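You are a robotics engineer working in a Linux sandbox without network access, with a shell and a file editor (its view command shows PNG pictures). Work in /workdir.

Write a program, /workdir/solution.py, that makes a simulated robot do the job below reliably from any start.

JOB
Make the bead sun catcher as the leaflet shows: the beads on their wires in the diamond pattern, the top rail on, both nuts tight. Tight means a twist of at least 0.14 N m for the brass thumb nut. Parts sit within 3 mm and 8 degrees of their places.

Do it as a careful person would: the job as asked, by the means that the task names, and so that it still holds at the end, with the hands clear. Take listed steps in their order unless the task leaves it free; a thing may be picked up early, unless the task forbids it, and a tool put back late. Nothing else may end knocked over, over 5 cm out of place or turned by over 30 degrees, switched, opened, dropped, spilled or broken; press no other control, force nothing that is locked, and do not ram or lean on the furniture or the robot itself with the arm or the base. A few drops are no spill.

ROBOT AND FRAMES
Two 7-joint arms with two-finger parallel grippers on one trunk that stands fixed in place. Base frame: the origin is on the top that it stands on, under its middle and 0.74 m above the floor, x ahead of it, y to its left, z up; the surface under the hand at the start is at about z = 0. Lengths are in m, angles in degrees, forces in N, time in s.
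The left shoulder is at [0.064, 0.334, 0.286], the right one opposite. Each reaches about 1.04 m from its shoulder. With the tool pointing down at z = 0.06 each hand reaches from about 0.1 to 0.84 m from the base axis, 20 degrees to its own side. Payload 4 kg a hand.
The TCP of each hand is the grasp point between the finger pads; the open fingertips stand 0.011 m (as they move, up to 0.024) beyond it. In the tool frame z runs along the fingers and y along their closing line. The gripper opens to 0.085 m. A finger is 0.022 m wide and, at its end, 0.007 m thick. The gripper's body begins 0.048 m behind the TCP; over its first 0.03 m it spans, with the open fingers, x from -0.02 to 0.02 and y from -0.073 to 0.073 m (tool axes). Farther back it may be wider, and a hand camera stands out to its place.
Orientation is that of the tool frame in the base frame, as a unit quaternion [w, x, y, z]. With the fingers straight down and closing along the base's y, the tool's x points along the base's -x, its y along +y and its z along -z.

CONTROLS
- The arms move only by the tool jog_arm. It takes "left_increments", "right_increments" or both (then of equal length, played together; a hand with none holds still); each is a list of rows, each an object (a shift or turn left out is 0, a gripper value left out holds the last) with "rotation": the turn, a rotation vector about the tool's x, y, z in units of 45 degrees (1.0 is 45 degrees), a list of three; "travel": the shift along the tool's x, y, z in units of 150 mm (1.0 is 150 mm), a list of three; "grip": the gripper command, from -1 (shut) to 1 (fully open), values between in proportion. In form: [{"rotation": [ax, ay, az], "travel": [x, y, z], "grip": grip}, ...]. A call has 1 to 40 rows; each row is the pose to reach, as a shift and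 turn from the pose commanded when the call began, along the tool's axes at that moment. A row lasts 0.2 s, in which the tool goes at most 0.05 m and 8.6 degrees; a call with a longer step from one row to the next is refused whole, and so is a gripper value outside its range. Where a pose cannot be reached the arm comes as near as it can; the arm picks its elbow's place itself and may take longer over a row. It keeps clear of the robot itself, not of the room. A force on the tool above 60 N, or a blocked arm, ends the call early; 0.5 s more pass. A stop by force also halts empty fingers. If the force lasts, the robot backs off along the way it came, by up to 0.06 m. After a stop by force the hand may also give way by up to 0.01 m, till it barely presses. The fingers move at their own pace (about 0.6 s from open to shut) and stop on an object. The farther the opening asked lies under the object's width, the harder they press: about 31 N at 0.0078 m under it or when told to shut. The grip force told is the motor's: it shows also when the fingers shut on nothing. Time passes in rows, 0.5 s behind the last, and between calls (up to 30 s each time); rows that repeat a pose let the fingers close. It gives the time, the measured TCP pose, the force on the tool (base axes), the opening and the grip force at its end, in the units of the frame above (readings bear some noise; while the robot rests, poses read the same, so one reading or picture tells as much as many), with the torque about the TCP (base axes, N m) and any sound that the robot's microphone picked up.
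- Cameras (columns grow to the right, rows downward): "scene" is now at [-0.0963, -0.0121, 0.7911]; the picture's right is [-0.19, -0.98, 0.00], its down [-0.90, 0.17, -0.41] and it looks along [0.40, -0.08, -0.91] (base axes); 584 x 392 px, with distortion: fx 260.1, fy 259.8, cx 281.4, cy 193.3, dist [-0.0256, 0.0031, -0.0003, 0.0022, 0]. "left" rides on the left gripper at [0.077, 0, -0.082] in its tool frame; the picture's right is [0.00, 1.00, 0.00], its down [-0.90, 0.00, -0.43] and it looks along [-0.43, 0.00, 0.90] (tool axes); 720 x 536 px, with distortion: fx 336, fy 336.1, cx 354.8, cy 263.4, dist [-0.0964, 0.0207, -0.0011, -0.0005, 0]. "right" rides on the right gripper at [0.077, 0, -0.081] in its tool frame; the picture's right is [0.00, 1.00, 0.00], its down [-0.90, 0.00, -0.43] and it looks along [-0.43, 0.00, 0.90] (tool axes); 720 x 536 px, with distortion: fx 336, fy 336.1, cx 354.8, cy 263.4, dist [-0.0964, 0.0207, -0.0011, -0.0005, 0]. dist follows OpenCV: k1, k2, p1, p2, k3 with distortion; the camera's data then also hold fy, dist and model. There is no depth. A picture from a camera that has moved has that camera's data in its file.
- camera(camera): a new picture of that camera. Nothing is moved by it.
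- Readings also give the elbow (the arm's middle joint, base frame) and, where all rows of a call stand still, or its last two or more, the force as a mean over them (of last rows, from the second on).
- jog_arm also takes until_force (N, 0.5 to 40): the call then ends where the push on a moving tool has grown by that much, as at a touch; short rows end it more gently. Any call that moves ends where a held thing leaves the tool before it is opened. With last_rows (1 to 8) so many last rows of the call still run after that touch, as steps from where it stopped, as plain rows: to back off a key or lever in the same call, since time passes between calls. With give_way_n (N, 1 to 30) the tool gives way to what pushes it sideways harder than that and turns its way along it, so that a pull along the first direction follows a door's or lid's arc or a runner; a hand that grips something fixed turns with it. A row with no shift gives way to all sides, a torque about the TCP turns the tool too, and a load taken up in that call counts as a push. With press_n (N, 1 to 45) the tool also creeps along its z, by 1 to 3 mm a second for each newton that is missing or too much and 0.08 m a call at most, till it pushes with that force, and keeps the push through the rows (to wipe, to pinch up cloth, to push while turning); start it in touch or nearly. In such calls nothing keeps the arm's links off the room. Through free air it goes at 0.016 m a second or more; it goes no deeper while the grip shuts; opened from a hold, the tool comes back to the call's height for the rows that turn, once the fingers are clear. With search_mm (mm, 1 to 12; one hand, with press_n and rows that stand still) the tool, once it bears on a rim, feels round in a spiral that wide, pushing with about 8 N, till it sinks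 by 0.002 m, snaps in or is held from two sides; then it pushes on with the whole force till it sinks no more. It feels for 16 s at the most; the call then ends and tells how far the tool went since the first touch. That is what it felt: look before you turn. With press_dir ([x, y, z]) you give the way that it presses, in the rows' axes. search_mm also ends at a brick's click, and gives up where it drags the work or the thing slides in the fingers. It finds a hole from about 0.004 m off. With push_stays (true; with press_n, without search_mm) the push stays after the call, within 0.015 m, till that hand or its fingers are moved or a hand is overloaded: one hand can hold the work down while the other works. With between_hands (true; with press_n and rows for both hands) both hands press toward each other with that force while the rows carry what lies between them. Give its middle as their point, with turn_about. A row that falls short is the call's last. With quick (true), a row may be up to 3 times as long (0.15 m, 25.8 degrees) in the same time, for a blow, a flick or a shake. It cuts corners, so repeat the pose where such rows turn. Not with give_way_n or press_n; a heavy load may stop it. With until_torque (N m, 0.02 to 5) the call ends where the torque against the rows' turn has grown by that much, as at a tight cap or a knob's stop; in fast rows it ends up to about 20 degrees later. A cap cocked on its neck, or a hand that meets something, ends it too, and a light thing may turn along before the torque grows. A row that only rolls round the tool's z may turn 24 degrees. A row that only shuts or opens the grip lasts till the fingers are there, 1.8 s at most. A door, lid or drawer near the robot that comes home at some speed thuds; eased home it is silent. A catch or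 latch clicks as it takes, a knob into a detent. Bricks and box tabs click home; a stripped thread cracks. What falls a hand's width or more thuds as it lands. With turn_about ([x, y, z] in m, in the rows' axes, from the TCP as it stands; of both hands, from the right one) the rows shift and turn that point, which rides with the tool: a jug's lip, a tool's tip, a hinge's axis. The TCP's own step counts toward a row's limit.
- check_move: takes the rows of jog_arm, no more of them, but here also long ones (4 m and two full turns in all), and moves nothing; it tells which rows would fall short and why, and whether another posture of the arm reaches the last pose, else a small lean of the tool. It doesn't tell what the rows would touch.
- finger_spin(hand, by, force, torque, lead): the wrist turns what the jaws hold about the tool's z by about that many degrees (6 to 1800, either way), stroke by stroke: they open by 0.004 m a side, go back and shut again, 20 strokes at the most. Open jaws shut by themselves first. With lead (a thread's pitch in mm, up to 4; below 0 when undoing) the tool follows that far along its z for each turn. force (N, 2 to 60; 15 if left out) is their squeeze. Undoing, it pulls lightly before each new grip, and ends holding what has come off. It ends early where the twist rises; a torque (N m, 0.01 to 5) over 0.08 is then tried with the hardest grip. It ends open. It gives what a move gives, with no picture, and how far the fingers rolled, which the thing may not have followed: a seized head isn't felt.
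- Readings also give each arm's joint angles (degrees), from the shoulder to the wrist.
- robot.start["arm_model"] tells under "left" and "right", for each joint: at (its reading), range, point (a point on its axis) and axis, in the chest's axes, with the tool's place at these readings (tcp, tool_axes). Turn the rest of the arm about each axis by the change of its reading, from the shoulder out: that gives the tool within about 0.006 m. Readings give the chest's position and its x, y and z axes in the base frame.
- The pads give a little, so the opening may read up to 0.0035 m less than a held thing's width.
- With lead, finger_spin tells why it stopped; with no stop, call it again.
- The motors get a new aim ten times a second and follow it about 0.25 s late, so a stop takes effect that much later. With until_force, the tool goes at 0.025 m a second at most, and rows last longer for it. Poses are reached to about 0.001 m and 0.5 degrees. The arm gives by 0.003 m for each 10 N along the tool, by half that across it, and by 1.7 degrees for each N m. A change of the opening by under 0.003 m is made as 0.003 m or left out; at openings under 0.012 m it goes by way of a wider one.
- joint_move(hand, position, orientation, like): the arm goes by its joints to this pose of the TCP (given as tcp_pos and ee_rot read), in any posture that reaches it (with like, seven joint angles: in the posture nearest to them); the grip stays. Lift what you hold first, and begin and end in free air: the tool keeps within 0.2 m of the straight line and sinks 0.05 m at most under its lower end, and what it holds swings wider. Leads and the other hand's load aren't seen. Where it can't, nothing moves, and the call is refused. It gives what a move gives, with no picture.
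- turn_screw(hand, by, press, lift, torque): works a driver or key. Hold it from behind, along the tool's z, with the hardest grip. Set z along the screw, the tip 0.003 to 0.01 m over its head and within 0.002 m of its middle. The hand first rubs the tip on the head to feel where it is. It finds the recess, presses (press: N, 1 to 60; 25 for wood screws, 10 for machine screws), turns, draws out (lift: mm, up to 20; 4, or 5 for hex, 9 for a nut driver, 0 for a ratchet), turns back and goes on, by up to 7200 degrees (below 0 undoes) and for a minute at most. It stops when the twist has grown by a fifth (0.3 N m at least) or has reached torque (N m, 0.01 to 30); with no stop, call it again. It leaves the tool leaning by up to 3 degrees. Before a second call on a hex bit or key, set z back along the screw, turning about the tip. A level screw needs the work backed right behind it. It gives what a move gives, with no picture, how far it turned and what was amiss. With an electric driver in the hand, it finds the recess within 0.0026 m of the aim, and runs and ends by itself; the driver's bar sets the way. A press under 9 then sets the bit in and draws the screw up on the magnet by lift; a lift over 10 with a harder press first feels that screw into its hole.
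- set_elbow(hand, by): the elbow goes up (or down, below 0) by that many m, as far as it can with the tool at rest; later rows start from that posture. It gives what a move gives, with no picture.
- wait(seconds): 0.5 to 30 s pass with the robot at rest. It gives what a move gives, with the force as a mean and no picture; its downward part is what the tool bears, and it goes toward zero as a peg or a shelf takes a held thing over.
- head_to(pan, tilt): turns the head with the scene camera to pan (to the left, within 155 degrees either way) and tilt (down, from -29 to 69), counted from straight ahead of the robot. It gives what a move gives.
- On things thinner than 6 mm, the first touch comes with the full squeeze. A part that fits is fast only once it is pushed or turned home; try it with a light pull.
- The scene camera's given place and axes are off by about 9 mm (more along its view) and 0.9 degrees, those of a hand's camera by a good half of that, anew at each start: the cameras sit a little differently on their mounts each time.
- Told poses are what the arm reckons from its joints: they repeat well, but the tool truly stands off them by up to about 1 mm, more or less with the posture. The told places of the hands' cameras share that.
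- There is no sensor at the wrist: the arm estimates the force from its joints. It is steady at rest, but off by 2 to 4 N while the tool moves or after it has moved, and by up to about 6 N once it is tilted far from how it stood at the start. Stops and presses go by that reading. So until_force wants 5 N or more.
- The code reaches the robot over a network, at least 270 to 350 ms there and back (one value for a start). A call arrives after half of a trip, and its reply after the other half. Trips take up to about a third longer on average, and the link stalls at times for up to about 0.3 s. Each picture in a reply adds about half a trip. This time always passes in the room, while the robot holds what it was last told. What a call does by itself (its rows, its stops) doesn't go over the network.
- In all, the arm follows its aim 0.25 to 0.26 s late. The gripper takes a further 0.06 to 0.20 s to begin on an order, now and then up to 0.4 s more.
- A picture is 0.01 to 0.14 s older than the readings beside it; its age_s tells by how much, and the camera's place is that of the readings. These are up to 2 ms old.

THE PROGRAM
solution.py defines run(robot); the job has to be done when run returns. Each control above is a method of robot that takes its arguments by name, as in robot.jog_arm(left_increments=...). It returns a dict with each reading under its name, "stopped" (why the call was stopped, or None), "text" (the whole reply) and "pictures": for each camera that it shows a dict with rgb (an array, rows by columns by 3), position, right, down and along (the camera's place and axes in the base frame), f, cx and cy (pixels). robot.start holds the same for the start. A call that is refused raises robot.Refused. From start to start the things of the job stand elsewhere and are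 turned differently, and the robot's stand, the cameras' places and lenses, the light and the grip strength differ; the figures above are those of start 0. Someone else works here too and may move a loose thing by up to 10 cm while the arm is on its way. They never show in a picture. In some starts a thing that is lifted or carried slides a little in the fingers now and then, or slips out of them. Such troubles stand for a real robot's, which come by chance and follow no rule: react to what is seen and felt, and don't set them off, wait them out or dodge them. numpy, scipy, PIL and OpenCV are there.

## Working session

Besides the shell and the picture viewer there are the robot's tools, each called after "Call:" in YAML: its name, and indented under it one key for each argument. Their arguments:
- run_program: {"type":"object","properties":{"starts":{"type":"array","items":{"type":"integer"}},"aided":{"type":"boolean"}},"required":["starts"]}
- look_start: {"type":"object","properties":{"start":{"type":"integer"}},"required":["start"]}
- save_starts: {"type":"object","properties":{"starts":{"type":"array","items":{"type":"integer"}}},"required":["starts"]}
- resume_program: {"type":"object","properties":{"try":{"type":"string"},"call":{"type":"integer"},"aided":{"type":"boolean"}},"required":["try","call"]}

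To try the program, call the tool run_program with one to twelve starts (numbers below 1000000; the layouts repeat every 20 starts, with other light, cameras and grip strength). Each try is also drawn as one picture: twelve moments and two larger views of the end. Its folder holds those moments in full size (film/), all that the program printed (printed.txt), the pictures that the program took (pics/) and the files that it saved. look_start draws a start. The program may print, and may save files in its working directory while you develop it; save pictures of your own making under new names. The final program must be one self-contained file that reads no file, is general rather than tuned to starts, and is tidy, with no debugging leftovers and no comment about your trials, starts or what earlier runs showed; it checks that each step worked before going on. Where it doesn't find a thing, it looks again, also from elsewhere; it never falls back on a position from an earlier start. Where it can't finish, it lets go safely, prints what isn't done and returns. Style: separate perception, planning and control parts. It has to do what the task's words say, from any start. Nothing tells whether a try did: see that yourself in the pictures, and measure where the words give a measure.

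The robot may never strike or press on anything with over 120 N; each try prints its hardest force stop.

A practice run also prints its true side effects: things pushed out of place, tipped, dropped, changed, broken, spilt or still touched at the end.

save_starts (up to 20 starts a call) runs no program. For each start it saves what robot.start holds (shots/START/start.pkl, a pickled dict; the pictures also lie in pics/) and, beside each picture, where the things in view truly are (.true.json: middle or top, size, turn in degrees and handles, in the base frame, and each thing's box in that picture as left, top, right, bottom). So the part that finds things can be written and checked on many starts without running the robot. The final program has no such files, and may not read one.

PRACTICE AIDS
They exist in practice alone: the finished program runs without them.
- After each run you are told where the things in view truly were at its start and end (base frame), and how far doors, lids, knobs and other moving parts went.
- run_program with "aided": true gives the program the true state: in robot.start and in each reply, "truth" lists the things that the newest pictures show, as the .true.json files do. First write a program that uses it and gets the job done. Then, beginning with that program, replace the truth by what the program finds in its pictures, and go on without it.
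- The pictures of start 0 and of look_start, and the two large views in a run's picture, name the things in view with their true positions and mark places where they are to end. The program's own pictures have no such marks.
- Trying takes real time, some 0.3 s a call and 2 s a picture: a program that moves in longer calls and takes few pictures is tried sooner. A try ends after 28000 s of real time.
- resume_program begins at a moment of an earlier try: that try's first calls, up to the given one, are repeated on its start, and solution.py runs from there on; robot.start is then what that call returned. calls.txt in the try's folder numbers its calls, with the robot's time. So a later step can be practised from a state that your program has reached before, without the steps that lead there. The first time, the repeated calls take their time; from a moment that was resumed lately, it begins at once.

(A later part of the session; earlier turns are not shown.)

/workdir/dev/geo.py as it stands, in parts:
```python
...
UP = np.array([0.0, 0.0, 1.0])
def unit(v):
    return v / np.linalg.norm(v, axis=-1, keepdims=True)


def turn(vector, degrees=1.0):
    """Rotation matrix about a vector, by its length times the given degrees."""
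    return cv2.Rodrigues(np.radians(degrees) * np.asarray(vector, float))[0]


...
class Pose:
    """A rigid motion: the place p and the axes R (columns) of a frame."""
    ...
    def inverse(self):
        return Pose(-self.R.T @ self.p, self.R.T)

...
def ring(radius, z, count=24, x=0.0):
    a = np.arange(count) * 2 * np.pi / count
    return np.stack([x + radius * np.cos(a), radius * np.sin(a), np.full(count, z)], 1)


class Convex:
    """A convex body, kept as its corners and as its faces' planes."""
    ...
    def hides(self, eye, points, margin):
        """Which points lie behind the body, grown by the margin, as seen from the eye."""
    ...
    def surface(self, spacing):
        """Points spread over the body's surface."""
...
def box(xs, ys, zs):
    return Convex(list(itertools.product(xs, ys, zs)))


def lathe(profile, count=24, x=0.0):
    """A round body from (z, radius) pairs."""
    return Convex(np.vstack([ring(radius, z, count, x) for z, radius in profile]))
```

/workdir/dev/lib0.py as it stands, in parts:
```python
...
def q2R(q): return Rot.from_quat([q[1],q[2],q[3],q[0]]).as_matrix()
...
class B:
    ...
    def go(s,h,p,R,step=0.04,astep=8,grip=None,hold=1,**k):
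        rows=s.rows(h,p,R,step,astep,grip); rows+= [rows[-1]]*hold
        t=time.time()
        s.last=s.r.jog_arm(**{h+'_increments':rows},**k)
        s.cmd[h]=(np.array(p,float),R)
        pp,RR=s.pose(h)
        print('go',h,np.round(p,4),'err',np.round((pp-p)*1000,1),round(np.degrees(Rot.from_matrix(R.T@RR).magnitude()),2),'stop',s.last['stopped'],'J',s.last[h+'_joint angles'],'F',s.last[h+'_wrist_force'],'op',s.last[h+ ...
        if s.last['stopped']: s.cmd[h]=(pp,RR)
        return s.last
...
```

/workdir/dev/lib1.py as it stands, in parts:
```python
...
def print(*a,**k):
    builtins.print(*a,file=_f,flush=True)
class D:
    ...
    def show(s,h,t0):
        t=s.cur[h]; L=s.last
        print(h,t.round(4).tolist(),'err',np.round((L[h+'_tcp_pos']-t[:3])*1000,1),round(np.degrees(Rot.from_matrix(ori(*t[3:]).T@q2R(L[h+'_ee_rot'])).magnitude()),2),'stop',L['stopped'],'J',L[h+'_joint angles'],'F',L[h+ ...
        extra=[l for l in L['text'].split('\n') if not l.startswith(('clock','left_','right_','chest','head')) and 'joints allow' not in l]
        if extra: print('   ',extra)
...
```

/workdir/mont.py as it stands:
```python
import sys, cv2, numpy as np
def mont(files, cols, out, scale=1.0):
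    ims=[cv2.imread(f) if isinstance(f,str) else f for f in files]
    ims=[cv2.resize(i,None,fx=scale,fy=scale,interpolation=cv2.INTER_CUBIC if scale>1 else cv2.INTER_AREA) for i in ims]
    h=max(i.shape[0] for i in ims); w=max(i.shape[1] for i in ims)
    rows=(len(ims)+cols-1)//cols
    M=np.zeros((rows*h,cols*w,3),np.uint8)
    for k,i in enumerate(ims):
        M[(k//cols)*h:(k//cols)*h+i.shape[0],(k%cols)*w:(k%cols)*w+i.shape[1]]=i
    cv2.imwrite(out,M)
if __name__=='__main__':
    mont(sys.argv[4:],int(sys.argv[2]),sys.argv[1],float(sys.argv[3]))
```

View /workdir/v/a.png

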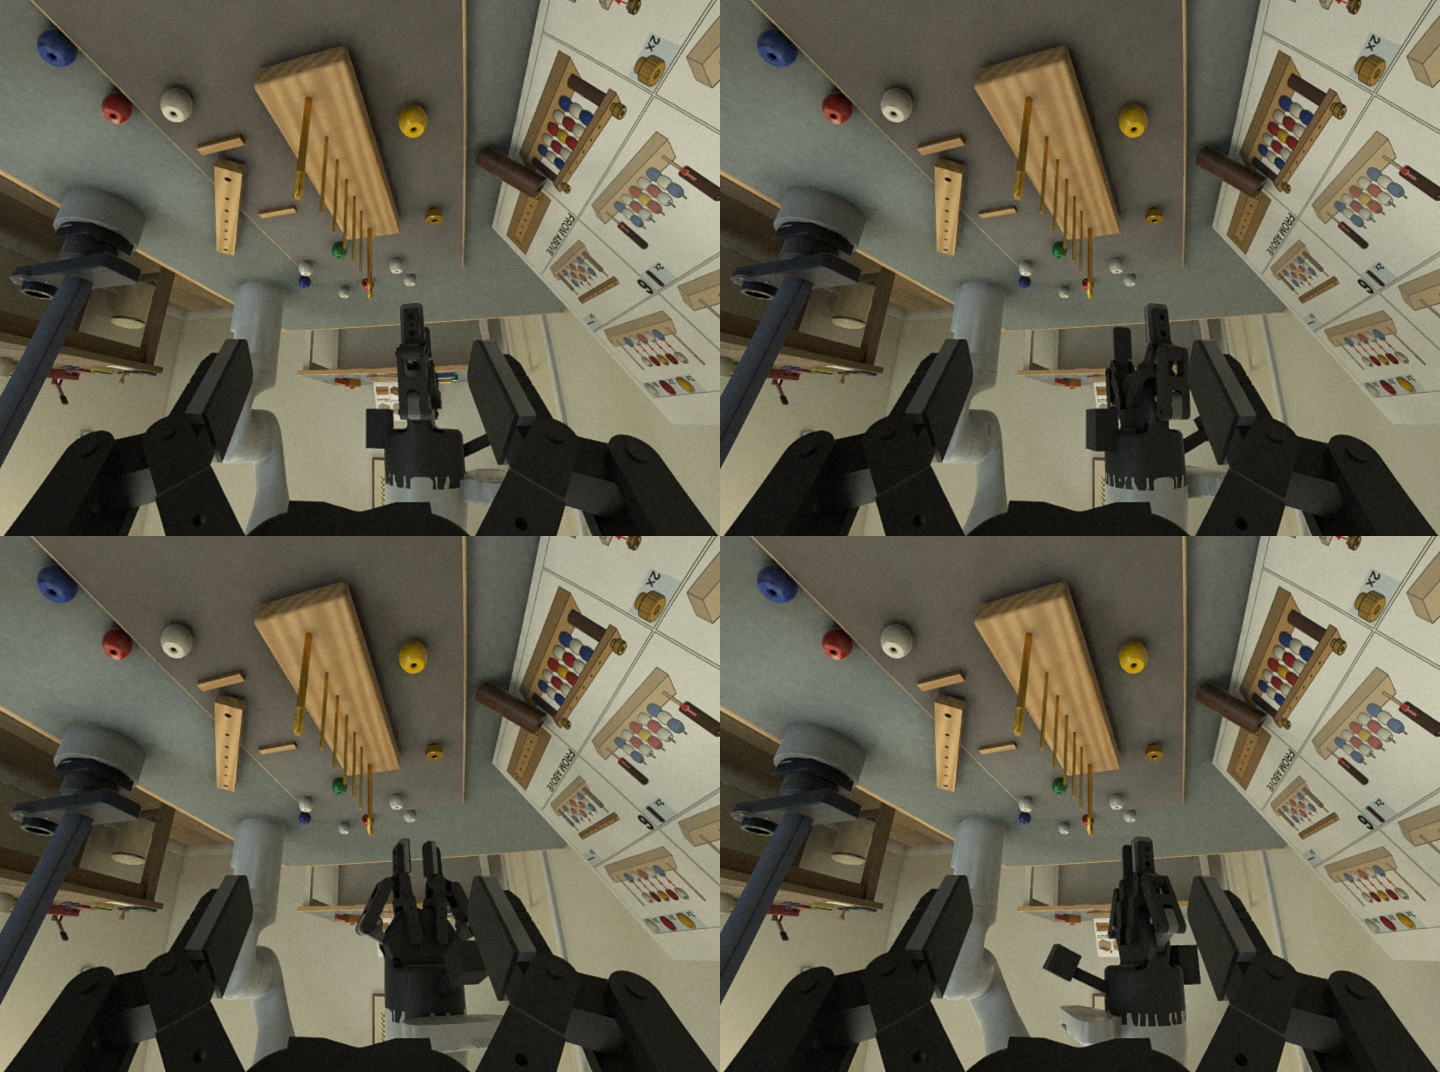

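```bash
cd /workdir && python - <<'E'
import pickle,sys,numpy as np
sys.path.insert(0,'/workdir/dev')
from lib0 import q2R
from scipy.spatial.transform import Rotation as Rot
M=Rot.from_euler('YXZ',[-25.49,0,90],degrees=True).as_matrix()
np.set_printoptions(suppress=True,linewidth=200)
for s in (3,5):
  L=pickle.load(open(f'/workdir/data/s{s}.pkl','rb'))
  for hh in ('left','right'):
   for l in L[1:]:
    h=l['cam'];p=l['pic'];S=l['read']
    if h!=hh: continue
    R=q2R(S[h+'_ee_rot']); Rc=np.stack([p['right'],p['down'],p['along']],1)
    d=p['position']-S[h+'_tcp_pos']-R@[0.077,0,-0.0818]
    print(s,h,l['tag'],np.round(S[h+'_tcp_pos'],3),(d*1000).round(1),Rot.from_matrix(Rc@(R@M).T).as_rotvec(degrees=True).round(2))
E
```

```text
3 left A [0.36 0.35 0.22] [ 0.1 -0.7 -0.2] [0.14 0.12 0.11]
3 left B [0.4  0.2  0.24] [-0.3 -0.8 -0. ] [ 0.07  0.08 -0.04]
3 left D [0.3  0.15 0.21] [ 0.  -0.9 -0.4] [0.15 0.1  0.06]
3 left F [0.33 0.2  0.22] [-0.1 -1.1 -0.1] [0.1  0.14 0.03]
3 left C [0.32 0.15 0.22] [-0.1 -1.  -0.3] [0.12 0.03 0.12]
3 right A [ 0.36 -0.35  0.22] [ 0.1 -2.1  0.5] [0.08 0.07 0.13]
3 right B [ 0.4  -0.2   0.24] [ 0.1 -1.9  0.5] [ 0.1   0.09 -0.02]
3 right D [ 0.3   -0.151  0.21 ] [ 0.3 -1.1  0.4] [0.05 0.04 0.05]
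3 right F [ 0.33 -0.2   0.22] [ 0.4 -1.3  0.3] [0.06 0.14 0.01]
3 right C [ 0.32 -0.15  0.22] [ 0.1 -1.6  0.3] [ 0.01  0.05 -0.01]
5 left A [0.359 0.35  0.22 ] [-0.3 -0.7 -0.5] [0.   0.13 0.06]
5 left B [0.4  0.2  0.24] [-0.8 -0.1 -0.2] [-0.04  0.08  0.04]
5 left D [0.3  0.15 0.21] [-0.7 -0.7 -0.1] [-0.03  0.02  0.05]
5 left F [0.33 0.2  0.22] [-0.7 -0.3  0.1] [-0.02  0.06  0.07]
5 left C [0.32 0.15 0.22] [-0.7 -0.5 -0.2] [0.05 0.05 0.03]
5 right A [ 0.359 -0.35   0.22 ] [-0.7 -1.3  0.3] [-0.13  0.03  0.13]
5 right B [ 0.4  -0.2   0.24] [-0.8 -1.3  0.6] [ 0.03 -0.02 -0.03]
5 right D [ 0.3  -0.15  0.21] [-0.7 -1.7  0.6] [ 0.04 -0.02 -0.01]
5 right F [ 0.33 -0.2   0.22] [-0.8 -1.3  0.3] [0.   0.08 0.07]
5 right C [ 0.32 -0.15  0.22] [-0.6 -1.5  0.1] [0.04 0.06 0.04]
```

```bash
cd /workdir && cat > dev/model.py <<'E'
from geo import *  # dev

# ======================================================================================
# The kit and the hand (lengths in m; a part's origin is its middle, its z the bore)
# ======================================================================================

ROWS = (("blue", "white", "red", "white", "blue"),
        ("white", "red", "yellow", "red", "white"),
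        ("blue", "white", "red", "white", "blue"))
WIRES = (-0.06, -0.03, 0.0, 0.03, 0.06)
POSTS = (-0.097, 0.097)
MAT_TOP = 0.010
BASE_HEIGHT, WIRE_LENGTH, POST_LENGTH = 0.024, 0.076, 0.092
BEAD_HEIGHT, SPACER_HEIGHT, RAIL_HEIGHT, NUT_HEIGHT = 0.022, 0.070, 0.012, 0.012


class Mark:
    """A closed line on a face: a hole's rim (dark inside) or the face's own border."""

    def __init__(self, points, normal, hole):
        self.points, self.normal, self.hole = points, np.array(normal, float), hole


class Shape:
    def __init__(self, name, bodies, marks):
        self.name, self.bodies, self.marks = name, bodies, marks
        self.points = np.vstack([body.points for body in bodies])
        self.radius = np.linalg.norm(self.points, axis=1).max()
        self.skin = np.vstack([body.surface(0.004) for body in bodies])


def end_marks(z, rim, bore, chamfer, x=0.0):
    """The marks of a bored end face; it faces the way of z's sign."""
    side = np.sign(z)
    marks = [Mark(ring(bore, z - side * chamfer, 16, x), side * UP, True)]
    return marks + ([Mark(ring(rim, z), side * UP, False)] if rim else [])


def face_mark(xs, ys, z):
    corners = [(xs[0], ys[0], z), (xs[1], ys[0], z), (xs[1], ys[1], z), (xs[0], ys[1], z)]
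    return Mark(np.array(corners), np.sign(z + 1e-9) * UP, False)


def bead_shape(radius=0.012, half=BEAD_HEIGHT / 2, flat=0.008, bore=0.0025):
    heights = np.linspace(-1, 1, 7)
    body = lathe([(half * h, radius - (radius - flat) * h * h) for h in heights])
    return Shape("bead", [body], end_marks(half, flat, bore, 0.001) + end_marks(-half, flat, bore, 0.001))


def spacer_shape(radius=0.009, half=SPACER_HEIGHT / 2, bore=0.0035):
    body = lathe([(-half, radius), (half, radius)])
    return Shape("spacer", [body], end_marks(half, radius, bore, 0.0005) + end_marks(-half, radius, bore, 0.0005))


def nut_shape(head=0.009, collar=0.0055, half=NUT_HEIGHT / 2, under=0.0, bore=0.003):
    bodies = [lathe([(under, head), (half, head)]), lathe([(-half, collar), (under, collar)])]
    return Shape("nut", bodies, end_marks(half, head, bore, 0) + end_marks(-half, collar, bore, 0))


def rail_shape(length=0.115, width=0.014, half=RAIL_HEIGHT / 2, small=0.0025, large=0.0037, wires=WIRES, posts=POSTS):
    xs, ys = (-length, length), (-width, width)
    marks = []
    for z in (-half, half):
        marks.append(face_mark(xs, ys, z))
        for x in wires + posts:
            marks += end_marks(z, 0, large if x in posts else small, 0, x)
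    return Shape("rail", [box(xs, ys, (-half, half))], marks)


def base_shape(length=0.12, width=0.036, height=BASE_HEIGHT, wire=0.0015, post=0.003, wire_length=WIRE_LENGTH,
               post_length=POST_LENGTH, wires=WIRES, posts=POSTS):
    """The base's origin is the middle of its top face."""
    xs, ys = (-length, length), (-width, width)
    bodies = [box(xs, ys, (-height, 0))]
    bodies += [lathe([(0, wire), (wire_length - 0.003, wire), (wire_length, 0.0003)], 10, x) for x in wires]
    bodies += [lathe([(0, post), (post_length - 0.002, post), (post_length, post - 0.001)], 12, x) for x in posts]
    return Shape("base", bodies, [face_mark(xs, ys, 0.0)])


BEAD, SPACER, NUT, RAIL, BASE = bead_shape(), spacer_shape(), nut_shape(), rail_shape(), base_shape()

MAX_OPENING = 0.085
PAD_HALF_WIDTH = 0.011
CAMERA_MOUNT = Pose([0.077, 0, -0.0818], turn([0, 1, 0], -25.49) @ turn(UP, 90))


def fingertip(opening):
    """How far the fingertips stand beyond the TCP."""
    return np.sqrt(0.0575 ** 2 - (opening / 2 - 0.0057) ** 2) - 0.033


def finger_bodies(opening, travel=0.0):
    """The fingers in the tool frame, with the room they sweep in closing by the travel."""
    tip, face, bodies = fingertip(opening), opening / 2, []
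    reach = fingertip(opening - travel)
    for side in (-1, 1):
        pad = [(face, reach), (face + 0.0075, reach), (face + 0.012, tip - 0.02),
               (face + 0.018, tip - 0.038), (face, tip - 0.038)]
        link = [(face, tip - 0.038), (face + 0.022, tip - 0.032), (0.073, -0.07), (0.07, -0.095), (0.008, -0.075)]
        for outline, half in ((pad, PAD_HALF_WIDTH), (link, 0.0195)):
            bodies.append(Convex([(x, side * y, z) for x in (-half, half) for y, z in outline]))
    return bodies


HAND_BODIES = [box((-0.03, 0.03), (-0.04, 0.04), (-0.09, -0.062)),
               lathe([(-0.36, 0.048), (-0.145, 0.048), (-0.085, 0.04)], 12),
               box((-0.063, -0.03), (-0.024, 0.024), (-0.125, -0.085)),
               box((0.03, 0.094), (-0.032, 0.032), (-0.175, -0.14)),
               box((0.03, 0.1), (-0.016, 0.016), (-0.12, -0.074))]
E
cat > dev/percep.py <<'E'
from model import *  # dev

# ======================================================================================
# Perception: pictures
# ======================================================================================

WORK_AREA = ((0.03, 0.60), (-0.58, 0.60))
# hue range (degrees) and least chroma in the plane (log R/G, log G/B)
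HUES = {"red": (-25, 24, 0.42), "orange": (42, 68, 0.8), "gold": (66, 100, 0.55), "green": (115, 175, 0.35),
        "blue": (205, 265, 0.33), "wood": (42, 80, 0.24), "brown": (10, 62, 0.26)}


def in_work_area(points):
    (x0, x1), (y0, y1) = WORK_AREA
    return (points[..., 0] > x0) & (points[..., 0] < x1) & (points[..., 1] > y0) & (points[..., 1] < y1)


def disc(radius):
    return cv2.getStructuringElement(cv2.MORPH_ELLIPSE, (2 * radius + 1, 2 * radius + 1))


def sample(image, uv, interpolation=cv2.INTER_LINEAR):
    uv = np.asarray(uv, np.float32)
    flat = uv.reshape(len(uv), -1, 2)
    values = cv2.remap(image, flat, None, interpolation, borderMode=cv2.BORDER_REPLICATE)
    return values.reshape(uv.shape[:-1] + image.shape[2:])


class Camera:
    """A hand's camera: its lens, its place on the hand and its colour cast."""

    def __init__(self, picture):
        self.focal = np.array([picture["f"], picture.get("fy", picture["f"])], float)
        self.centre = np.array([picture["cx"], picture["cy"]], float)
        self.dist = np.array(picture.get("dist", np.zeros(5)), float)
        self.height, self.width = picture["rgb"].shape[:2]
        self.mount = CAMERA_MOUNT
        self.casts = []
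        u, v = np.meshgrid(np.arange(0, self.width + 8, 8.0), np.arange(0, self.height + 8, 8.0))
        coarse = self.directions(np.stack([u, v], -1).reshape(-1, 2)).reshape(u.shape + (3,))
        pixels = np.stack(np.meshgrid(np.arange(self.width), np.arange(self.height)), -1)
        self.rays = sample(coarse.astype(np.float32), pixels / 8)

    def pixels(self, points):
        """Where points, given in the camera's frame, show."""
        k1, k2, p1, p2, k3 = self.dist
        xy = points[..., :2] / np.maximum(points[..., 2:], 1e-3)
        x, y = xy[..., 0], xy[..., 1]
        r2 = np.minimum(x * x + y * y, 4)
        radial = 1 + r2 * (k1 + r2 * (k2 + r2 * k3))
        bent = np.stack([x * radial + 2 * p1 * x * y + p2 * (r2 + 2 * x * x),
                         y * radial + p1 * (r2 + 2 * y * y) + 2 * p2 * x * y], -1)
        return bent * self.focal + self.centre

    def directions(self, uv):
        rays = np.c_[(uv - self.centre) / self.focal, np.ones(len(uv))]
        for _ in range(12):
            rays[:, :2] += (uv - self.pixels(rays)) / self.focal
        return rays


class View:
    """One picture of a hand's camera, sorted into colours."""

    def __init__(self, camera, rgb, tool, opening):
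        self.camera, self.tool = camera, tool
        self.fingers = finger_bodies(opening) + HAND_BODIES[:1]
        self.free = self._clear_of_fingers()
        ground = self.free & in_work_area(self.ground(MAT_TOP))
        ground = ground if ground.sum() > 1000 else self.free
        image = cv2.GaussianBlur(rgb.astype(np.float32), (0, 0), 0.6)
        typical = np.median(image[ground][::7], axis=0)
        if len(camera.casts) < 4:
            camera.casts.append(np.median(np.log((image[ground][::7] + 4) / (image[ground][::7, 1:2] + 4)), axis=0))
        image /= (np.exp(np.median(camera.casts, axis=0)) * typical[1]).astype(np.float32)
        r, g, b = cv2.split(image)
        self.light = (r + g + b) / 3
        self.features = cv2.merge([self.light, 1.3 * (r - g), 1.3 * (g - b)])
        r, g, b = cv2.split(np.log(cv2.GaussianBlur(image, (0, 0), 0.8) + 0.06))
        self.tint = cv2.merge([r - g, g - b])
        self.masks = self._colour_masks()

    def _clear_of_fingers(self):
        mask = np.zeros((self.camera.height, self.camera.width), np.uint8)
        for body in self.fingers:
            points = self.camera.mount.inverse()(body.surface(0.02))
            uv = self.camera.pixels(points[points[:, 2] > 0.02])
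            cv2.fillConvexPoly(mask, cv2.convexHull(uv.astype(np.int32)), 1)
        return mask == 0

    def _colour_masks(self):
        chroma, hue = cv2.cartToPolar(self.tint[..., 0], self.tint[..., 1], angleInDegrees=True)
        masks = {name: ((hue - low) % 360 < high - low) & (chroma > least) for name, (low, high, least) in HUES.items()}
        small = np.clip(self.light[::4, ::4] * 80, 0, 255).astype(np.uint8)
        around = cv2.resize(cv2.medianBlur(small, 41), self.light.shape[::-1]) / 80
        masks["wood"] &= (chroma < 0.95) & (self.light > 0.55)
        masks["brown"] &= (chroma < 0.95) & (self.light < 1.15) & (self.light > 0.1)
        masks["white"] = (chroma < 0.24) & (self.light > 1.17 * np.maximum(around, 0.6))
        masks["plain"] = chroma < 0.17
        return {name: mask.astype(np.uint8) for name, mask in masks.items()}

    @property
    def pose(self):
        return self.tool @ self.camera.mount

    def project(self, points):
        return self.camera.pixels(self.pose.inverse()(points))

    def inside(self, uv, border=2):
        return ((uv > border) & (uv < np.array([self.camera.width, self.camera.height]) - 1 - border)).all(-1)

    def ground(self, z, uv=None):
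        """Where the pixels' rays (by default all of them) meet the level z."""
        pose = self.pose
        rays = (self.camera.rays if uv is None else self.camera.directions(uv)) @ pose.R.T.astype(np.float32)
        return rays * (np.float32(z - pose.p[2]) / np.minimum(rays[..., 2:], -1e-3)) + pose.p.astype(np.float32)

    def scale(self, points):
        """Pixels per metre at the points."""
        return self.camera.focal[0] / np.maximum(self.pose.inverse()(points)[..., 2], 0.02)

    def sees(self, points, others=()):
        """Which points are in the picture and behind neither the fingers nor the other parts."""
        eye = self.pose.p
        seen = self.inside(self.project(points))
        for bodies, pose in [(self.fingers, self.tool)] + [(part.shape.bodies, part.pose) for part in others]:
            if seen.any():
                back = pose.inverse()
                for body in bodies:
                    seen &= ~body.hides(back(eye), back(points), 0.0008)
        return seen


# ======================================================================================
# Perception: fitting a shape to the edges in pictures
# ======================================================================================

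class Part:
    """A thing of the kit, where it is believed to be."""

    def __init__(self, shape, colour, pose, score=0.0):
        self.shape, self.colour, self.pose, self.score = shape, colour, pose, score

    def at(self, pose, score=0.0):
        return Part(self.shape, self.colour, pose, score)

    @property
    def tone(self):
        return "gold" if self.colour == "yellow" else self.colour

    @property
    def name(self):
        return f"{self.colour} bead" if self.shape is BEAD else self.shape.name


def walk(points, uv, spacing):
    """Even steps along a closed line: the points, their pixels and the outward normals there."""
    ends, steps = np.roll(points, -1, 0), np.roll(uv, -1, 0) - uv
    lengths = np.linalg.norm(steps, axis=1) + 1e-9
    total = np.r_[0, np.cumsum(lengths)]
    count = int(np.clip(total[-1] / spacing, 8, 160))
    stations = (np.arange(count) + 0.5) * total[-1] / count
    k = np.searchsorted(total, stations) - 1
    share = ((stations - total[k]) / lengths[k])[:, None]
    winding = np.sign(np.sum(uv[:, 0] * steps[:, 1] - uv[:, 1] * steps[:, 0]))
    return points[k] + share * (ends[k] - points[k]), winding * steps[k, ::-1] * [1, -1] / lengths[k, None]


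OUTLINE, BORDER, HOLE = range(3)


def contour(part, view, others):
    """The part's visible lines: points in the world, their normals in the picture, their kinds."""
    to_camera = view.pose.inverse() @ part.pose
    eye = to_camera.inverse().p
    if to_camera.p[2] < 0.02:
        return np.zeros((0, 3)), np.zeros((0, 2)), np.zeros(0, int)
    lines = []
    for body in part.shape.bodies:
        seen = to_camera(body.points)
        flat = seen[:, :2] / np.maximum(seen[:, 2:], 0.01) * view.camera.focal
        hull = cv2.convexHull(flat.astype(np.float32), returnPoints=False)[:, 0]
        lines.append(walk(body.points[hull], flat[hull], 3) + (OUTLINE, body))
    for mark in part.shape.marks:
        if mark.normal @ unit(eye - mark.points.mean(0)) > (0.35 if mark.hole else 0.15):
            seen = to_camera(mark.points)
            flat = seen[:, :2] / np.maximum(seen[:, 2:], 0.01) * view.camera.focal
            lines.append(walk(mark.points, flat, 3 if mark.hole else 5) + (HOLE if mark.hole else BORDER, None))
    points, normals = (np.vstack([line[k] for line in lines]) for k in (0, 1))
    kinds = np.concatenate([np.full(len(line[0]), line[2]) for line in lines])
    keep = view.sees(part.pose(points), others)
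    if len(part.shape.bodies) > 1:
        for body in part.shape.bodies:
            foreign = np.concatenate([np.full(len(line[0]), line[3] is not body) for line in lines])
            keep &= ~(foreign & body.hides(eye, points, -0.0006))
    return part.pose(points[keep]), normals[keep], kinds[keep]


def edge_evidence(part, view, others, reach):
    """Across each visible line: where edges lie, how likely each is the part's, and how the line follows the pose."""
    points, normals, kinds = contour(part, view, others)
    if len(points) < 6:
        return None
    uv = view.project(points)
    offsets = np.arange(-reach - 2, reach + 2.1, 0.5)
    track = uv[:, None] + offsets[:, None] * normals[:, None]
    sideways = normals[:, None, ::-1] * [1, -1]
    profile = sum(sample(view.features, track + k * sideways) for k in (-1, 0, 1)) / 3
    slope = profile[:, 2:] - profile[:, :-2]
    strength = np.linalg.norm(slope, axis=2)
    before, here, after = strength[:, 2:-4], strength[:, 3:-3], strength[:, 4:-2]
    where = offsets[4:-4] + 0.25 * np.clip((after - before) / np.maximum(2 * here - before - after, 1e-6), -1, 1)
    likely = (here >= before) * (here > after) * here ** 2 / (here ** 2 + 0.07 ** 2)
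    own = sample(view.masks[part.tone], track, cv2.INTER_NEAREST)
    likely[kinds == OUTLINE] *= (0.55 + 0.45 * own[:, :-8] - 0.25 * own[:, 8:] * own[:, :-8])[kinds == OUTLINE]
    likely[kinds == HOLE] *= slope[kinds == HOLE, 3:-3, 0] > 0
    pull = np.stack([((view.project(points + 1e-4 * e) - uv) * normals).sum(1) / 1e-4 for e in np.eye(3)], 1)
    return where, likely, np.c_[pull, np.cross(points - part.pose.p, pull)]


def fit(part, views, shift, tilt, others=(), reach=4, axes=np.eye(3)):
    """Move the part onto its edges in the views. It may go by about shift (m) and tilt (degrees) along the axes."""
    frame = np.kron(np.eye(2), axes)
    prior = frame @ np.diag(1 / np.r_[shift, np.radians(tilt)] ** 2) @ frame.T
    start = part.pose
    others = [other for other in others if other is not part]
    for wide in (reach, max(reach / 2, 2), 2):
        evidence = [e for e in (edge_evidence(part, view, others, wide) for view in views) if e]
        if not evidence:
            return part.at(part.pose)
        where, likely, jacobian = (np.vstack(column) for column in zip(*evidence))
        gone = np.r_[part.pose.p - start.p, cv2.Rodrigues(part.pose.R @ start.R.T)[0][:, 0]]
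        step, rows = np.zeros(6), np.arange(len(where))
        for blur in np.geomspace(wide * 0.7, max(wide * 0.2, 0.6), 5):
            weights = likely * np.exp(-0.5 * ((where - (jacobian @ step)[:, None]) / blur) ** 2)
            best = weights.argmax(1)
            weight = weights[rows, best]
            weighted = jacobian.T * weight / (1 + blur) ** 2
            step = np.linalg.solve(weighted @ jacobian + prior, weighted @ where[rows, best] - prior @ gone)
        part = part.at(Pose(part.pose.p + step[:3], turn(np.degrees(step[3:])) @ part.pose.R), weight.sum() / (len(weight) + 4))
    return part
E
cat > dev/data.py <<'E'
import pickle,sys,time
sys.path.insert(0,'/workdir/dev'); sys.path.insert(0,'/workdir')
from percep import *
from lib0 import q2R
from mont import mont
np.set_printoptions(suppress=True,linewidth=200,precision=4)
def load(s,usecam=False):
    L=pickle.load(open(f'/workdir/data/s{s}.pkl','rb')) if isinstance(s,int) else pickle.load(open(s,'rb'))
    cams={};views=[];truth=[]
    for l in L:
        if l['cam']=='scene': continue
        h=l['cam'];p=l['pic'];S=l['read']
        if h not in cams: cams[h]=Camera(p)
        tool=Pose(S[h+'_tcp_pos'],q2R(S[h+'_ee_rot']))
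        if usecam: tool=Pose(p['position'],Rotation.from_matrix(np.stack([p['right'],p['down'],p['along']],1)).as_matrix())@CAMERA_MOUNT.inverse()
        v=View(cams[h],p['rgb'],tool,S[h+'_opening']); v.rgb=p['rgb']; v.hand=h; v.tag=l['tag']; views.append(v)
        for t in l['truth'] or []:
            if not any(t['name']==u['name'] and np.linalg.norm(np.subtract(t['centre'],u['centre']))<0.005 for u in truth): truth.append(t)
    return cams,views,truth
COL={'red':(0,0,255),'orange':(0,128,255),'gold':(0,255,255),'green':(0,255,0),'blue':(255,0,0),'wood':(140,180,220),'brown':(128,0,128),'white':(255,255,255)}
def maskpic(v):
    o=(v.rgb[...,::-1]*0.35).astype(np.uint8)
    for k in('wood','brown','white','gold','orange','red','green','blue'): o[v.masks[k]>0]=COL[k]
    o[~v.free]=(v.rgb[...,::-1][~v.free]*0.7+40)
    return o
def draw(v,parts,scale=1,others=()):
    o=cv2.resize(v.rgb[...,::-1].copy(),None,fx=scale,fy=scale,interpolation=cv2.INTER_CUBIC)
    for p in parts:
        pts,n,k=contour(p,v,[q for q in others if q is not p])
        for (u,w),kk in zip((v.project(pts)+0.5)*scale-0.5,k): cv2.circle(o,(int(round(u)),int(round(w))),0 if scale<3 else 1,[(0,255,0),(255,255,0),(255,0,255)][kk],-1)
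    return o
def crop(v,parts,at,r=40,scale=4,others=()):
    u,w=v.project(np.asarray(at)).round().astype(int); o=draw(v,parts,scale,others); R=r*scale
    o=cv2.copyMakeBorder(o,R,R,R,R,cv2.BORDER_CONSTANT); u=int(np.clip(u,0,719))*scale; w=int(np.clip(w,0,535))*scale
    return o[w:w+2*R,u:u+2*R]
E
cat > /tmp/t.py <<'E'
import sys; sys.path.insert(0,'/workdir/dev')
from data import *
t=time.time(); out=[]
for s,i in((3,2),(10,3),(18,5),(7,8)):
    cams,views,truth=load(s); out.append(maskpic(views[i])); print(time.time()-t)
mont(out,2,'/workdir/v/a.png')
E
python /tmp/t.py
```

```text
0.7103750705718994
1.3817334175109863
1.9980871677398682
2.6137290000915527
```

View /workdir/v/a.png

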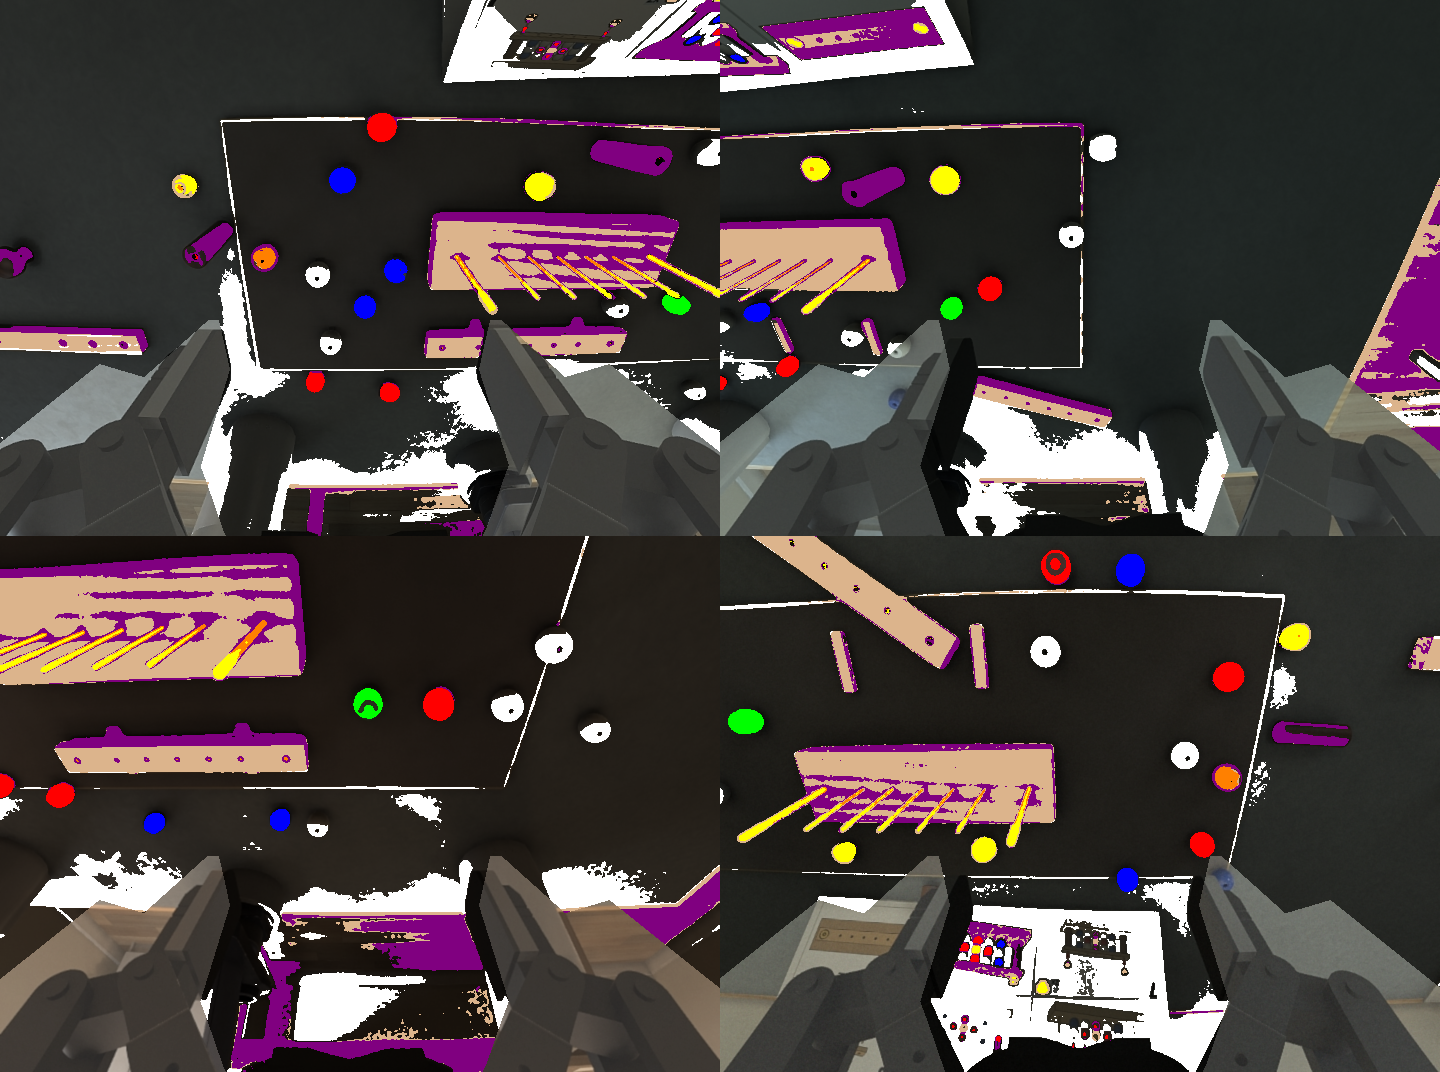

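```bash
cd /workdir && python - <<'E'
s=open('dev/percep.py').read()
s=s.replace('''        small = np.clip(self.light[::4, ::4] * 80, 0, 255).astype(np.uint8)
        around = cv2.resize(cv2.medianBlur(small, 41), self.light.shape[::-1]) / 80
''','''        small = cv2.morphologyEx(cv2.blur(self.light, (4, 4))[::4, ::4], cv2.MORPH_CLOSE, disc(2))
        around = cv2.resize(cv2.morphologyEx(small, cv2.MORPH_OPEN, disc(11)), self.light.shape[::-1])
''').replace("(self.light > 1.17 * np.maximum(around, 0.6))","(self.light > 1.22 * np.maximum(around, 0.7))")
s=s.replace('''        self.free = self._clear_of_fingers()
        ground = self.free & in_work_area(self.ground(MAT_TOP))
        ground = ground if ground.sum() > 1000 else self.free
''','''        free = self.clear_of_fingers()
        ground = free & in_work_area(self.ground(MAT_TOP))
        ground = ground if ground.sum() > 1000 else free
''').replace("def _clear_of_fingers","def clear_of_fingers")
open('dev/percep.py','w').write(s)
s=open('dev/data.py').read()
s=s.replace("    o[~v.free]=(v.rgb[...,::-1][~v.free]*0.7+40)","    f=v.clear_of_fingers(); o[~f]=(v.rgb[...,::-1][~f]*0.7+40)")
open('dev/data.py','w').write(s)
E
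cat > dev/detect.py <<'E'
from percep import *  # dev

# ======================================================================================
# Perception: finding things
# ======================================================================================

BEAD_COLOURS = ("red", "blue", "white", "yellow", "green", "orange")
ON_GROUND = dict(shift=(0.02, 0.02, 0.0004), tilt=(0.2, 0.2, 0.2))


def fill_holes(mask, largest):
    count, labels, stats, _ = cv2.connectedComponentsWithStats(1 - mask, connectivity=4)
    return mask | (stats[:, cv2.CC_STAT_AREA] < largest)[labels]


def spots(view, tone, least, most):
    """Pixels at the middle of the tone's patches that are between two radii (m) thick."""
    mask = fill_holes(cv2.morphologyEx(view.masks[tone], cv2.MORPH_CLOSE, disc(1)), 900)
    depth = cv2.GaussianBlur(cv2.distanceTransform(mask, cv2.DIST_L2, 5), (0, 0), 1.0)
    rows, columns = np.nonzero((depth >= cv2.dilate(depth, disc(5))) & (depth > 2.5))
    if not len(rows):
        return []
    uv, thick = np.c_[columns, rows].astype(float), depth[rows, columns] + 0.5
    ground = view.ground(0.018, uv)
    radius = thick / view.scale(ground)
    good = in_work_area(ground) & (radius > least) & (radius < most)
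    kept = []
    for k in sorted(np.flatnonzero(good), key=lambda k: -thick[k]):
        if all(np.linalg.norm(uv[k] - uv[j]) > 1.3 * thick[j] for j in kept):
            kept.append(k)
    return list(uv[kept])


def fill(part, view, others=()):
    """The shares of the part's outline that are in view, and of that, that show the part's colour."""
    points = part.pose(part.shape.skin[::max(1, len(part.shape.skin) // 150)] * 0.75)
    seen = view.sees(points, [other for other in others if other is not part])
    if not seen.any():
        return 0.0, 0.0
    return seen.mean(), sample(view.masks[part.tone], view.project(points[seen]), cv2.INTER_NEAREST).mean()


def bead_sightings(view):
    """(colour, pixel of the middle) of the beads that plainly stand upright in the view."""
    sightings = []
    for colour in BEAD_COLOURS:
        for uv in spots(view, Part(BEAD, colour, None).tone, 0.006, 0.016):
            bead = Part(BEAD, colour, Pose(view.ground(0.018, uv[None])[0]))
            bead = fit(bead, [view], (0.02, 0.02, 0.01), (1, 1, 1), reach=6)
            shown, coloured = fill(bead, view)
            if bead.score > 0.55 and shown > 0.95 and coloured > 0.6:
                sightings.append((colour, view.project(bead.pose.p)))
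    return sightings


def calibrate(views):
    """Find how the cameras sit on the hands, from beads that show in several views."""
    cameras = list({id(view.camera): view.camera for view in views}.values())
    seen = [(k, colour, uv) for k, view in enumerate(views) for colour, uv in bead_sightings(view)]
    view_of = np.array([k for k, _, _ in seen])
    colours = np.array([colour for _, colour, _ in seen])
    rays = np.array([unit(views[k].camera.directions(uv[None])[0]) for k, _, uv in seen])

    def sight_lines(x):
        for camera, error in zip(cameras, x.reshape(-1, 6)):
            camera.mount = CAMERA_MOUNT @ Pose(error[:3] * 0.005, turn(error[3:], 0.5))
        poses = [view.pose for view in views]
        eyes, turns = np.array([pose.p for pose in poses]), np.array([pose.R for pose in poses])
        return eyes[view_of], np.einsum("nij,nj->ni", turns[view_of], rays)

    def on_level(eyes, ways, z):
        return (eyes + ways * ((z - eyes[:, 2]) / ways[:, 2])[:, None])[:, :2]

    levels = (BEAD_HEIGHT / 2, MAT_TOP + BEAD_HEIGHT / 2)
    first, second = np.nonzero((colours[:, None] == colours) & (view_of[:, None] < view_of))

    def gaps(x):
        eyes, ways = sight_lines(x)
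        places = np.array([on_level(eyes, ways, z) for z in levels])
        return places[:, first] - places[:, second]

    x = np.zeros(6 * len(cameras))
    for gate in (0.03, 0.018, 0.01, 0.005, 0.003):
        sizes = np.linalg.norm(gaps(x), axis=2)
        pairs = np.flatnonzero(sizes.min(0) < gate)
        floor = sizes.argmin(0)[pairs] if gate < 0.015 else np.ones(len(pairs), int)
        x = least_squares(lambda x: np.r_[gaps(x)[floor, pairs].ravel() / (gate / 3), x], x, loss="soft_l1").x
    sizes = np.linalg.norm(gaps(x), axis=2).min(0)
    return sizes[sizes < 0.003]
E
cat > /tmp/t.py <<'E'
import sys; sys.path.insert(0,'/workdir/dev')
from data import *
from detect import *
for s in range(0,20,2):
  for usecam in (0,1):
    cams,views,truth=load(s,usecam); t=time.time()
    g=calibrate(views)
    err={h:[] for h in cams}
    for v in views:
        for c,uv in bead_sightings(v):
            T=[t_ for t_ in truth if t_['name'].startswith(c) and t_['tilt'] in(0,180)]
            if not T: continue
            d=np.array([v.ground(t_['centre'][2],uv[None])[0]-t_['centre'] for t_ in T]); k=np.linalg.norm(d,axis=1).argmin()
            if np.linalg.norm(d[k])<0.008: err[v.hand].append(d[k,:2]*1000)
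    print(s,usecam,len(g),'%.2f'%(np.median(g)*1000),'%.1fs'%(time.time()-t),*[(len(err[h]),np.mean(err[h],0).round(1),np.std(err[h],0).round(1),((CAMERA_MOUNT.inverse()@cams[h].mount).p*1000).round(1)) for h in cams])
E
python /tmp/t.py | sed 's/array//g'
```

```text
0 0 89 0.42 3.2s (31, ([-0.7,  0.1]), ([0.3, 0.2]), ([ -2.2,  -5.2, -11.4])) (29, ([-0.1,  0.1]), ([0.5, 0.3]), ([ 0.4,  0.7, 11. ]))
0 1 85 0.39 3.2s (31, ([-0.9, -0. ]), ([0.3, 0.2]), ([ -1.9,  -5. , -11.4])) (30, ([-0.5, -0.3]), ([0.3, 0.3]), ([ 0.4,  0.6, 10.9]))
2 0 85 0.32 2.8s (22, ([ 0.4, -0.2]), ([0.2, 0.2]), ([-1.8, -1.6,  0.9])) (24, ([0.1, 0.2]), ([0.2, 0.4]), ([ 1.1, -4.2,  0.8]))
2 1 83 0.40 2.8s (22, ([-0.1,  0.6]), ([0.3, 0.2]), ([-1.9, -1.2,  0.6])) (24, ([-0.9,  1. ]), ([0.4, 0.5]), ([ 1.1, -4.6,  1.2]))
4 0 81 0.48 2.5s (22, ([-0., -0.]), ([0.4, 0.3]), ([-0.4, -1.5, -6.2])) (24, ([-0.6,  0.1]), ([0.4, 0.5]), ([ 0. , -1.9, -4.9]))
4 1 74 0.57 2.6s (22, ([-1.2,  0.4]), ([0.3, 0.4]), ([-0.4, -1.2, -6.5])) (24, ([-2. ,  0.6]), ([0.5, 0.5]), ([ 0. , -1.4, -3.8]))
6 0 96 0.47 2.9s (30, ([-0.2,  0.1]), ([0.3, 0.2]), ([1.5, 2.4, 7.9])) (22, ([ 0.1, -0.7]), ([0.5, 0.4]), ([1.6, 1.4, 1.6]))
6 1 100 0.53 2.7s (30, ([ 0. , -0.2]), ([0.4, 0.4]), ([1. , 1.4, 7.4])) (22, ([ 0.9, -1.6]), ([0.5, 0.6]), ([2. , 0.5, 1.7]))
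8 0 75 0.62 2.6s (26, ([-0.3,  0.5]), ([0.3, 0.3]), ([ 1.1, -1. ,  4.9])) (19, ([0. , 0.6]), ([0.7, 1.2]), ([5.3, 1.2, 8.1]))
8 1 78 0.58 2.5s (28, ([-0.9,  0.3]), ([0.3, 0.3]), ([ 1. , -1.4,  4.5])) (17, ([-0.7, -0.5]), ([1. , 0.8]), ([6.4, 2.2, 7. ]))
10 0 138 0.69 2.7s (38, ([-0.1, -0.5]), ([0.5, 0.6]), ([8.2, 3.1, 0. ])) (22, ([-0.2, -0.1]), ([0.3, 0.4]), ([-5.1, -5.3, -3.9]))
10 1 138 0.60 2.8s (38, ([-0.3, -0.9]), ([0.4, 0.5]), ([ 7.6,  2.9, -0.7])) (22, ([-0.4, -0.9]), ([0.2, 0.3]), ([-4.7, -4. , -4. ]))
12 0 105 0.56 2.7s (27, ([-0.3,  0.4]), ([0.6, 0.4]), ([6. , 1.6, 7.8])) (29, ([-0.3, -0.1]), ([0.5, 0.3]), ([ 0.9, -2.1,  5.5]))
12 1 105 0.39 2.6s (27, ([0.9, 0.4]), ([0.3, 0.2]), ([5.7, 2. , 8.1])) (29, ([1.2, 0.4]), ([0.2, 0.3]), ([ 1.1, -1.8,  5.7]))
14 0 68 0.43 2.6s (20, ([ 0.7, -0.2]), ([0.3, 0.3]), ([-4.8, -2.2,  2.3])) (24, ([0.1, 0.2]), ([0.4, 0.2]), ([ 0. , -0.8, -5.2]))
14 1 67 0.43 2.6s (21, ([ 0.9, -0.6]), ([0.3, 0.3]), ([-4. , -2.6,  1.7])) (24, ([ 1.2, -0.1]), ([0.3, 0.2]), ([ 0.4, -1. , -5.1]))
16 0 68 0.53 2.7s (17, ([-0.5, -0. ]), ([0.3, 0.2]), ([ 2.7, -1.4,  3. ])) (19, ([-0.3,  0.4]), ([0.4, 0.4]), ([-1.9, -5.1,  8.8]))
16 1 64 0.39 2.7s (17, ([-0.8,  0.3]), ([0.2, 0.2]), ([ 2.6, -1.7,  3.1])) (21, ([-0.8,  1. ]), ([0.4, 0.3]), ([-2.2, -4.8,  9. ]))
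18 0 111 0.71 2.8s (30, ([-0.3,  0.2]), ([0.4, 0.4]), ([ 2. ,  0.8, 10.6])) (29, ([-0.5,  0.6]), ([0.4, 0.5]), ([ 1.8, -3.8, -4.6]))
18 1 111 0.57 2.8s (30, ([-0.4,  0.9]), ([0.3, 0.3]), ([ 2.4,  1.6, 10.2])) (29, ([-1.1,  1.4]), ([0.4, 0.4]), ([ 1.8, -5.4, -4.4]))
```

```bash
cd /workdir && cat >> dev/detect.py <<'E'


CELL = 0.002
GRID = np.stack(np.meshgrid(np.arange(*WORK_AREA[0], CELL), np.arange(*WORK_AREA[1], CELL), indexing="ij"), -1)


def from_above(views, z, layer, others=()):
    """A layer of each view laid on the level z of the work area; NaN where the view doesn't show it."""
    points = np.dstack([GRID, np.full(GRID.shape[:2], z)])
    maps = []
    for view in views:
        clear = view.clear_of_fingers().astype(np.uint8)
        for other in others:
            for body in other.shape.bodies:
                corners = view.pose.inverse()(other.pose(body.surface(0.03)))
                if (corners[:, 2] > 0.02).any():
                    uv = view.camera.pixels(corners[corners[:, 2] > 0.02])
                    cv2.fillConvexPoly(clear, cv2.convexHull(uv.astype(np.int32)), 0)
        uv = view.project(points)
        steep = unit(view.pose.p - points)[..., 2] > 0.55
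        seen = view.inside(uv) & steep & (sample(cv2.erode(clear, disc(3)), uv, cv2.INTER_NEAREST) > 0)
        maps.append(np.where(seen, sample(layer(view).astype(np.float32), uv), np.nan))
    return np.array(maps)


def mean_seen(maps):
    return np.nansum(maps, 0) / np.maximum(np.isfinite(maps).sum(0), 1)
E
cat > dev/prep.py <<'E'
from data import *
from detect import *
import os
def cal(s):
    cams,views,truth=load(s); f=f'/workdir/data/cal{s}.pkl'
    if os.path.exists(f):
        for h,(p,R) in pickle.load(open(f,'rb')).items(): cams[h].mount=Pose(p,R)
    else:
        calibrate(views); pickle.dump({h:(c.mount.p,c.mount.R) for h,c in cams.items()},open(f,'wb'))
    return cams,views,truth
def up(m,k=255): return np.clip(m[::-1,::-1]*k,0,255).astype(np.uint8)
E
cat > /tmp/t.py <<'E'
import sys; sys.path.insert(0,'/workdir/dev')
from prep import *
out=[]
for s in (0,3,7,13):
    cams,views,truth=cal(s); t=time.time()
    ridge=mean_seen(from_above(views,0.01,lambda v: np.clip(cv2.morphologyEx(v.light,cv2.MORPH_TOPHAT,disc(3))/0.3,0,1)))
    wood=mean_seen(from_above(views,0.03,lambda v: v.masks['wood']))
    li=mean_seen(from_above(views,0.0,lambda v: v.light))
    print(time.time()-t)
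    out+=[np.dstack([up(ridge),up(wood),up(wood)]),np.dstack([up(li,110)]*3)]
mont(out,2,'/workdir/v/a.png',1.2)
E
python /tmp/t.py
```

```text
0.7124996185302734
0.6852893829345703
0.7478978633880615
0.7507040500640869
```

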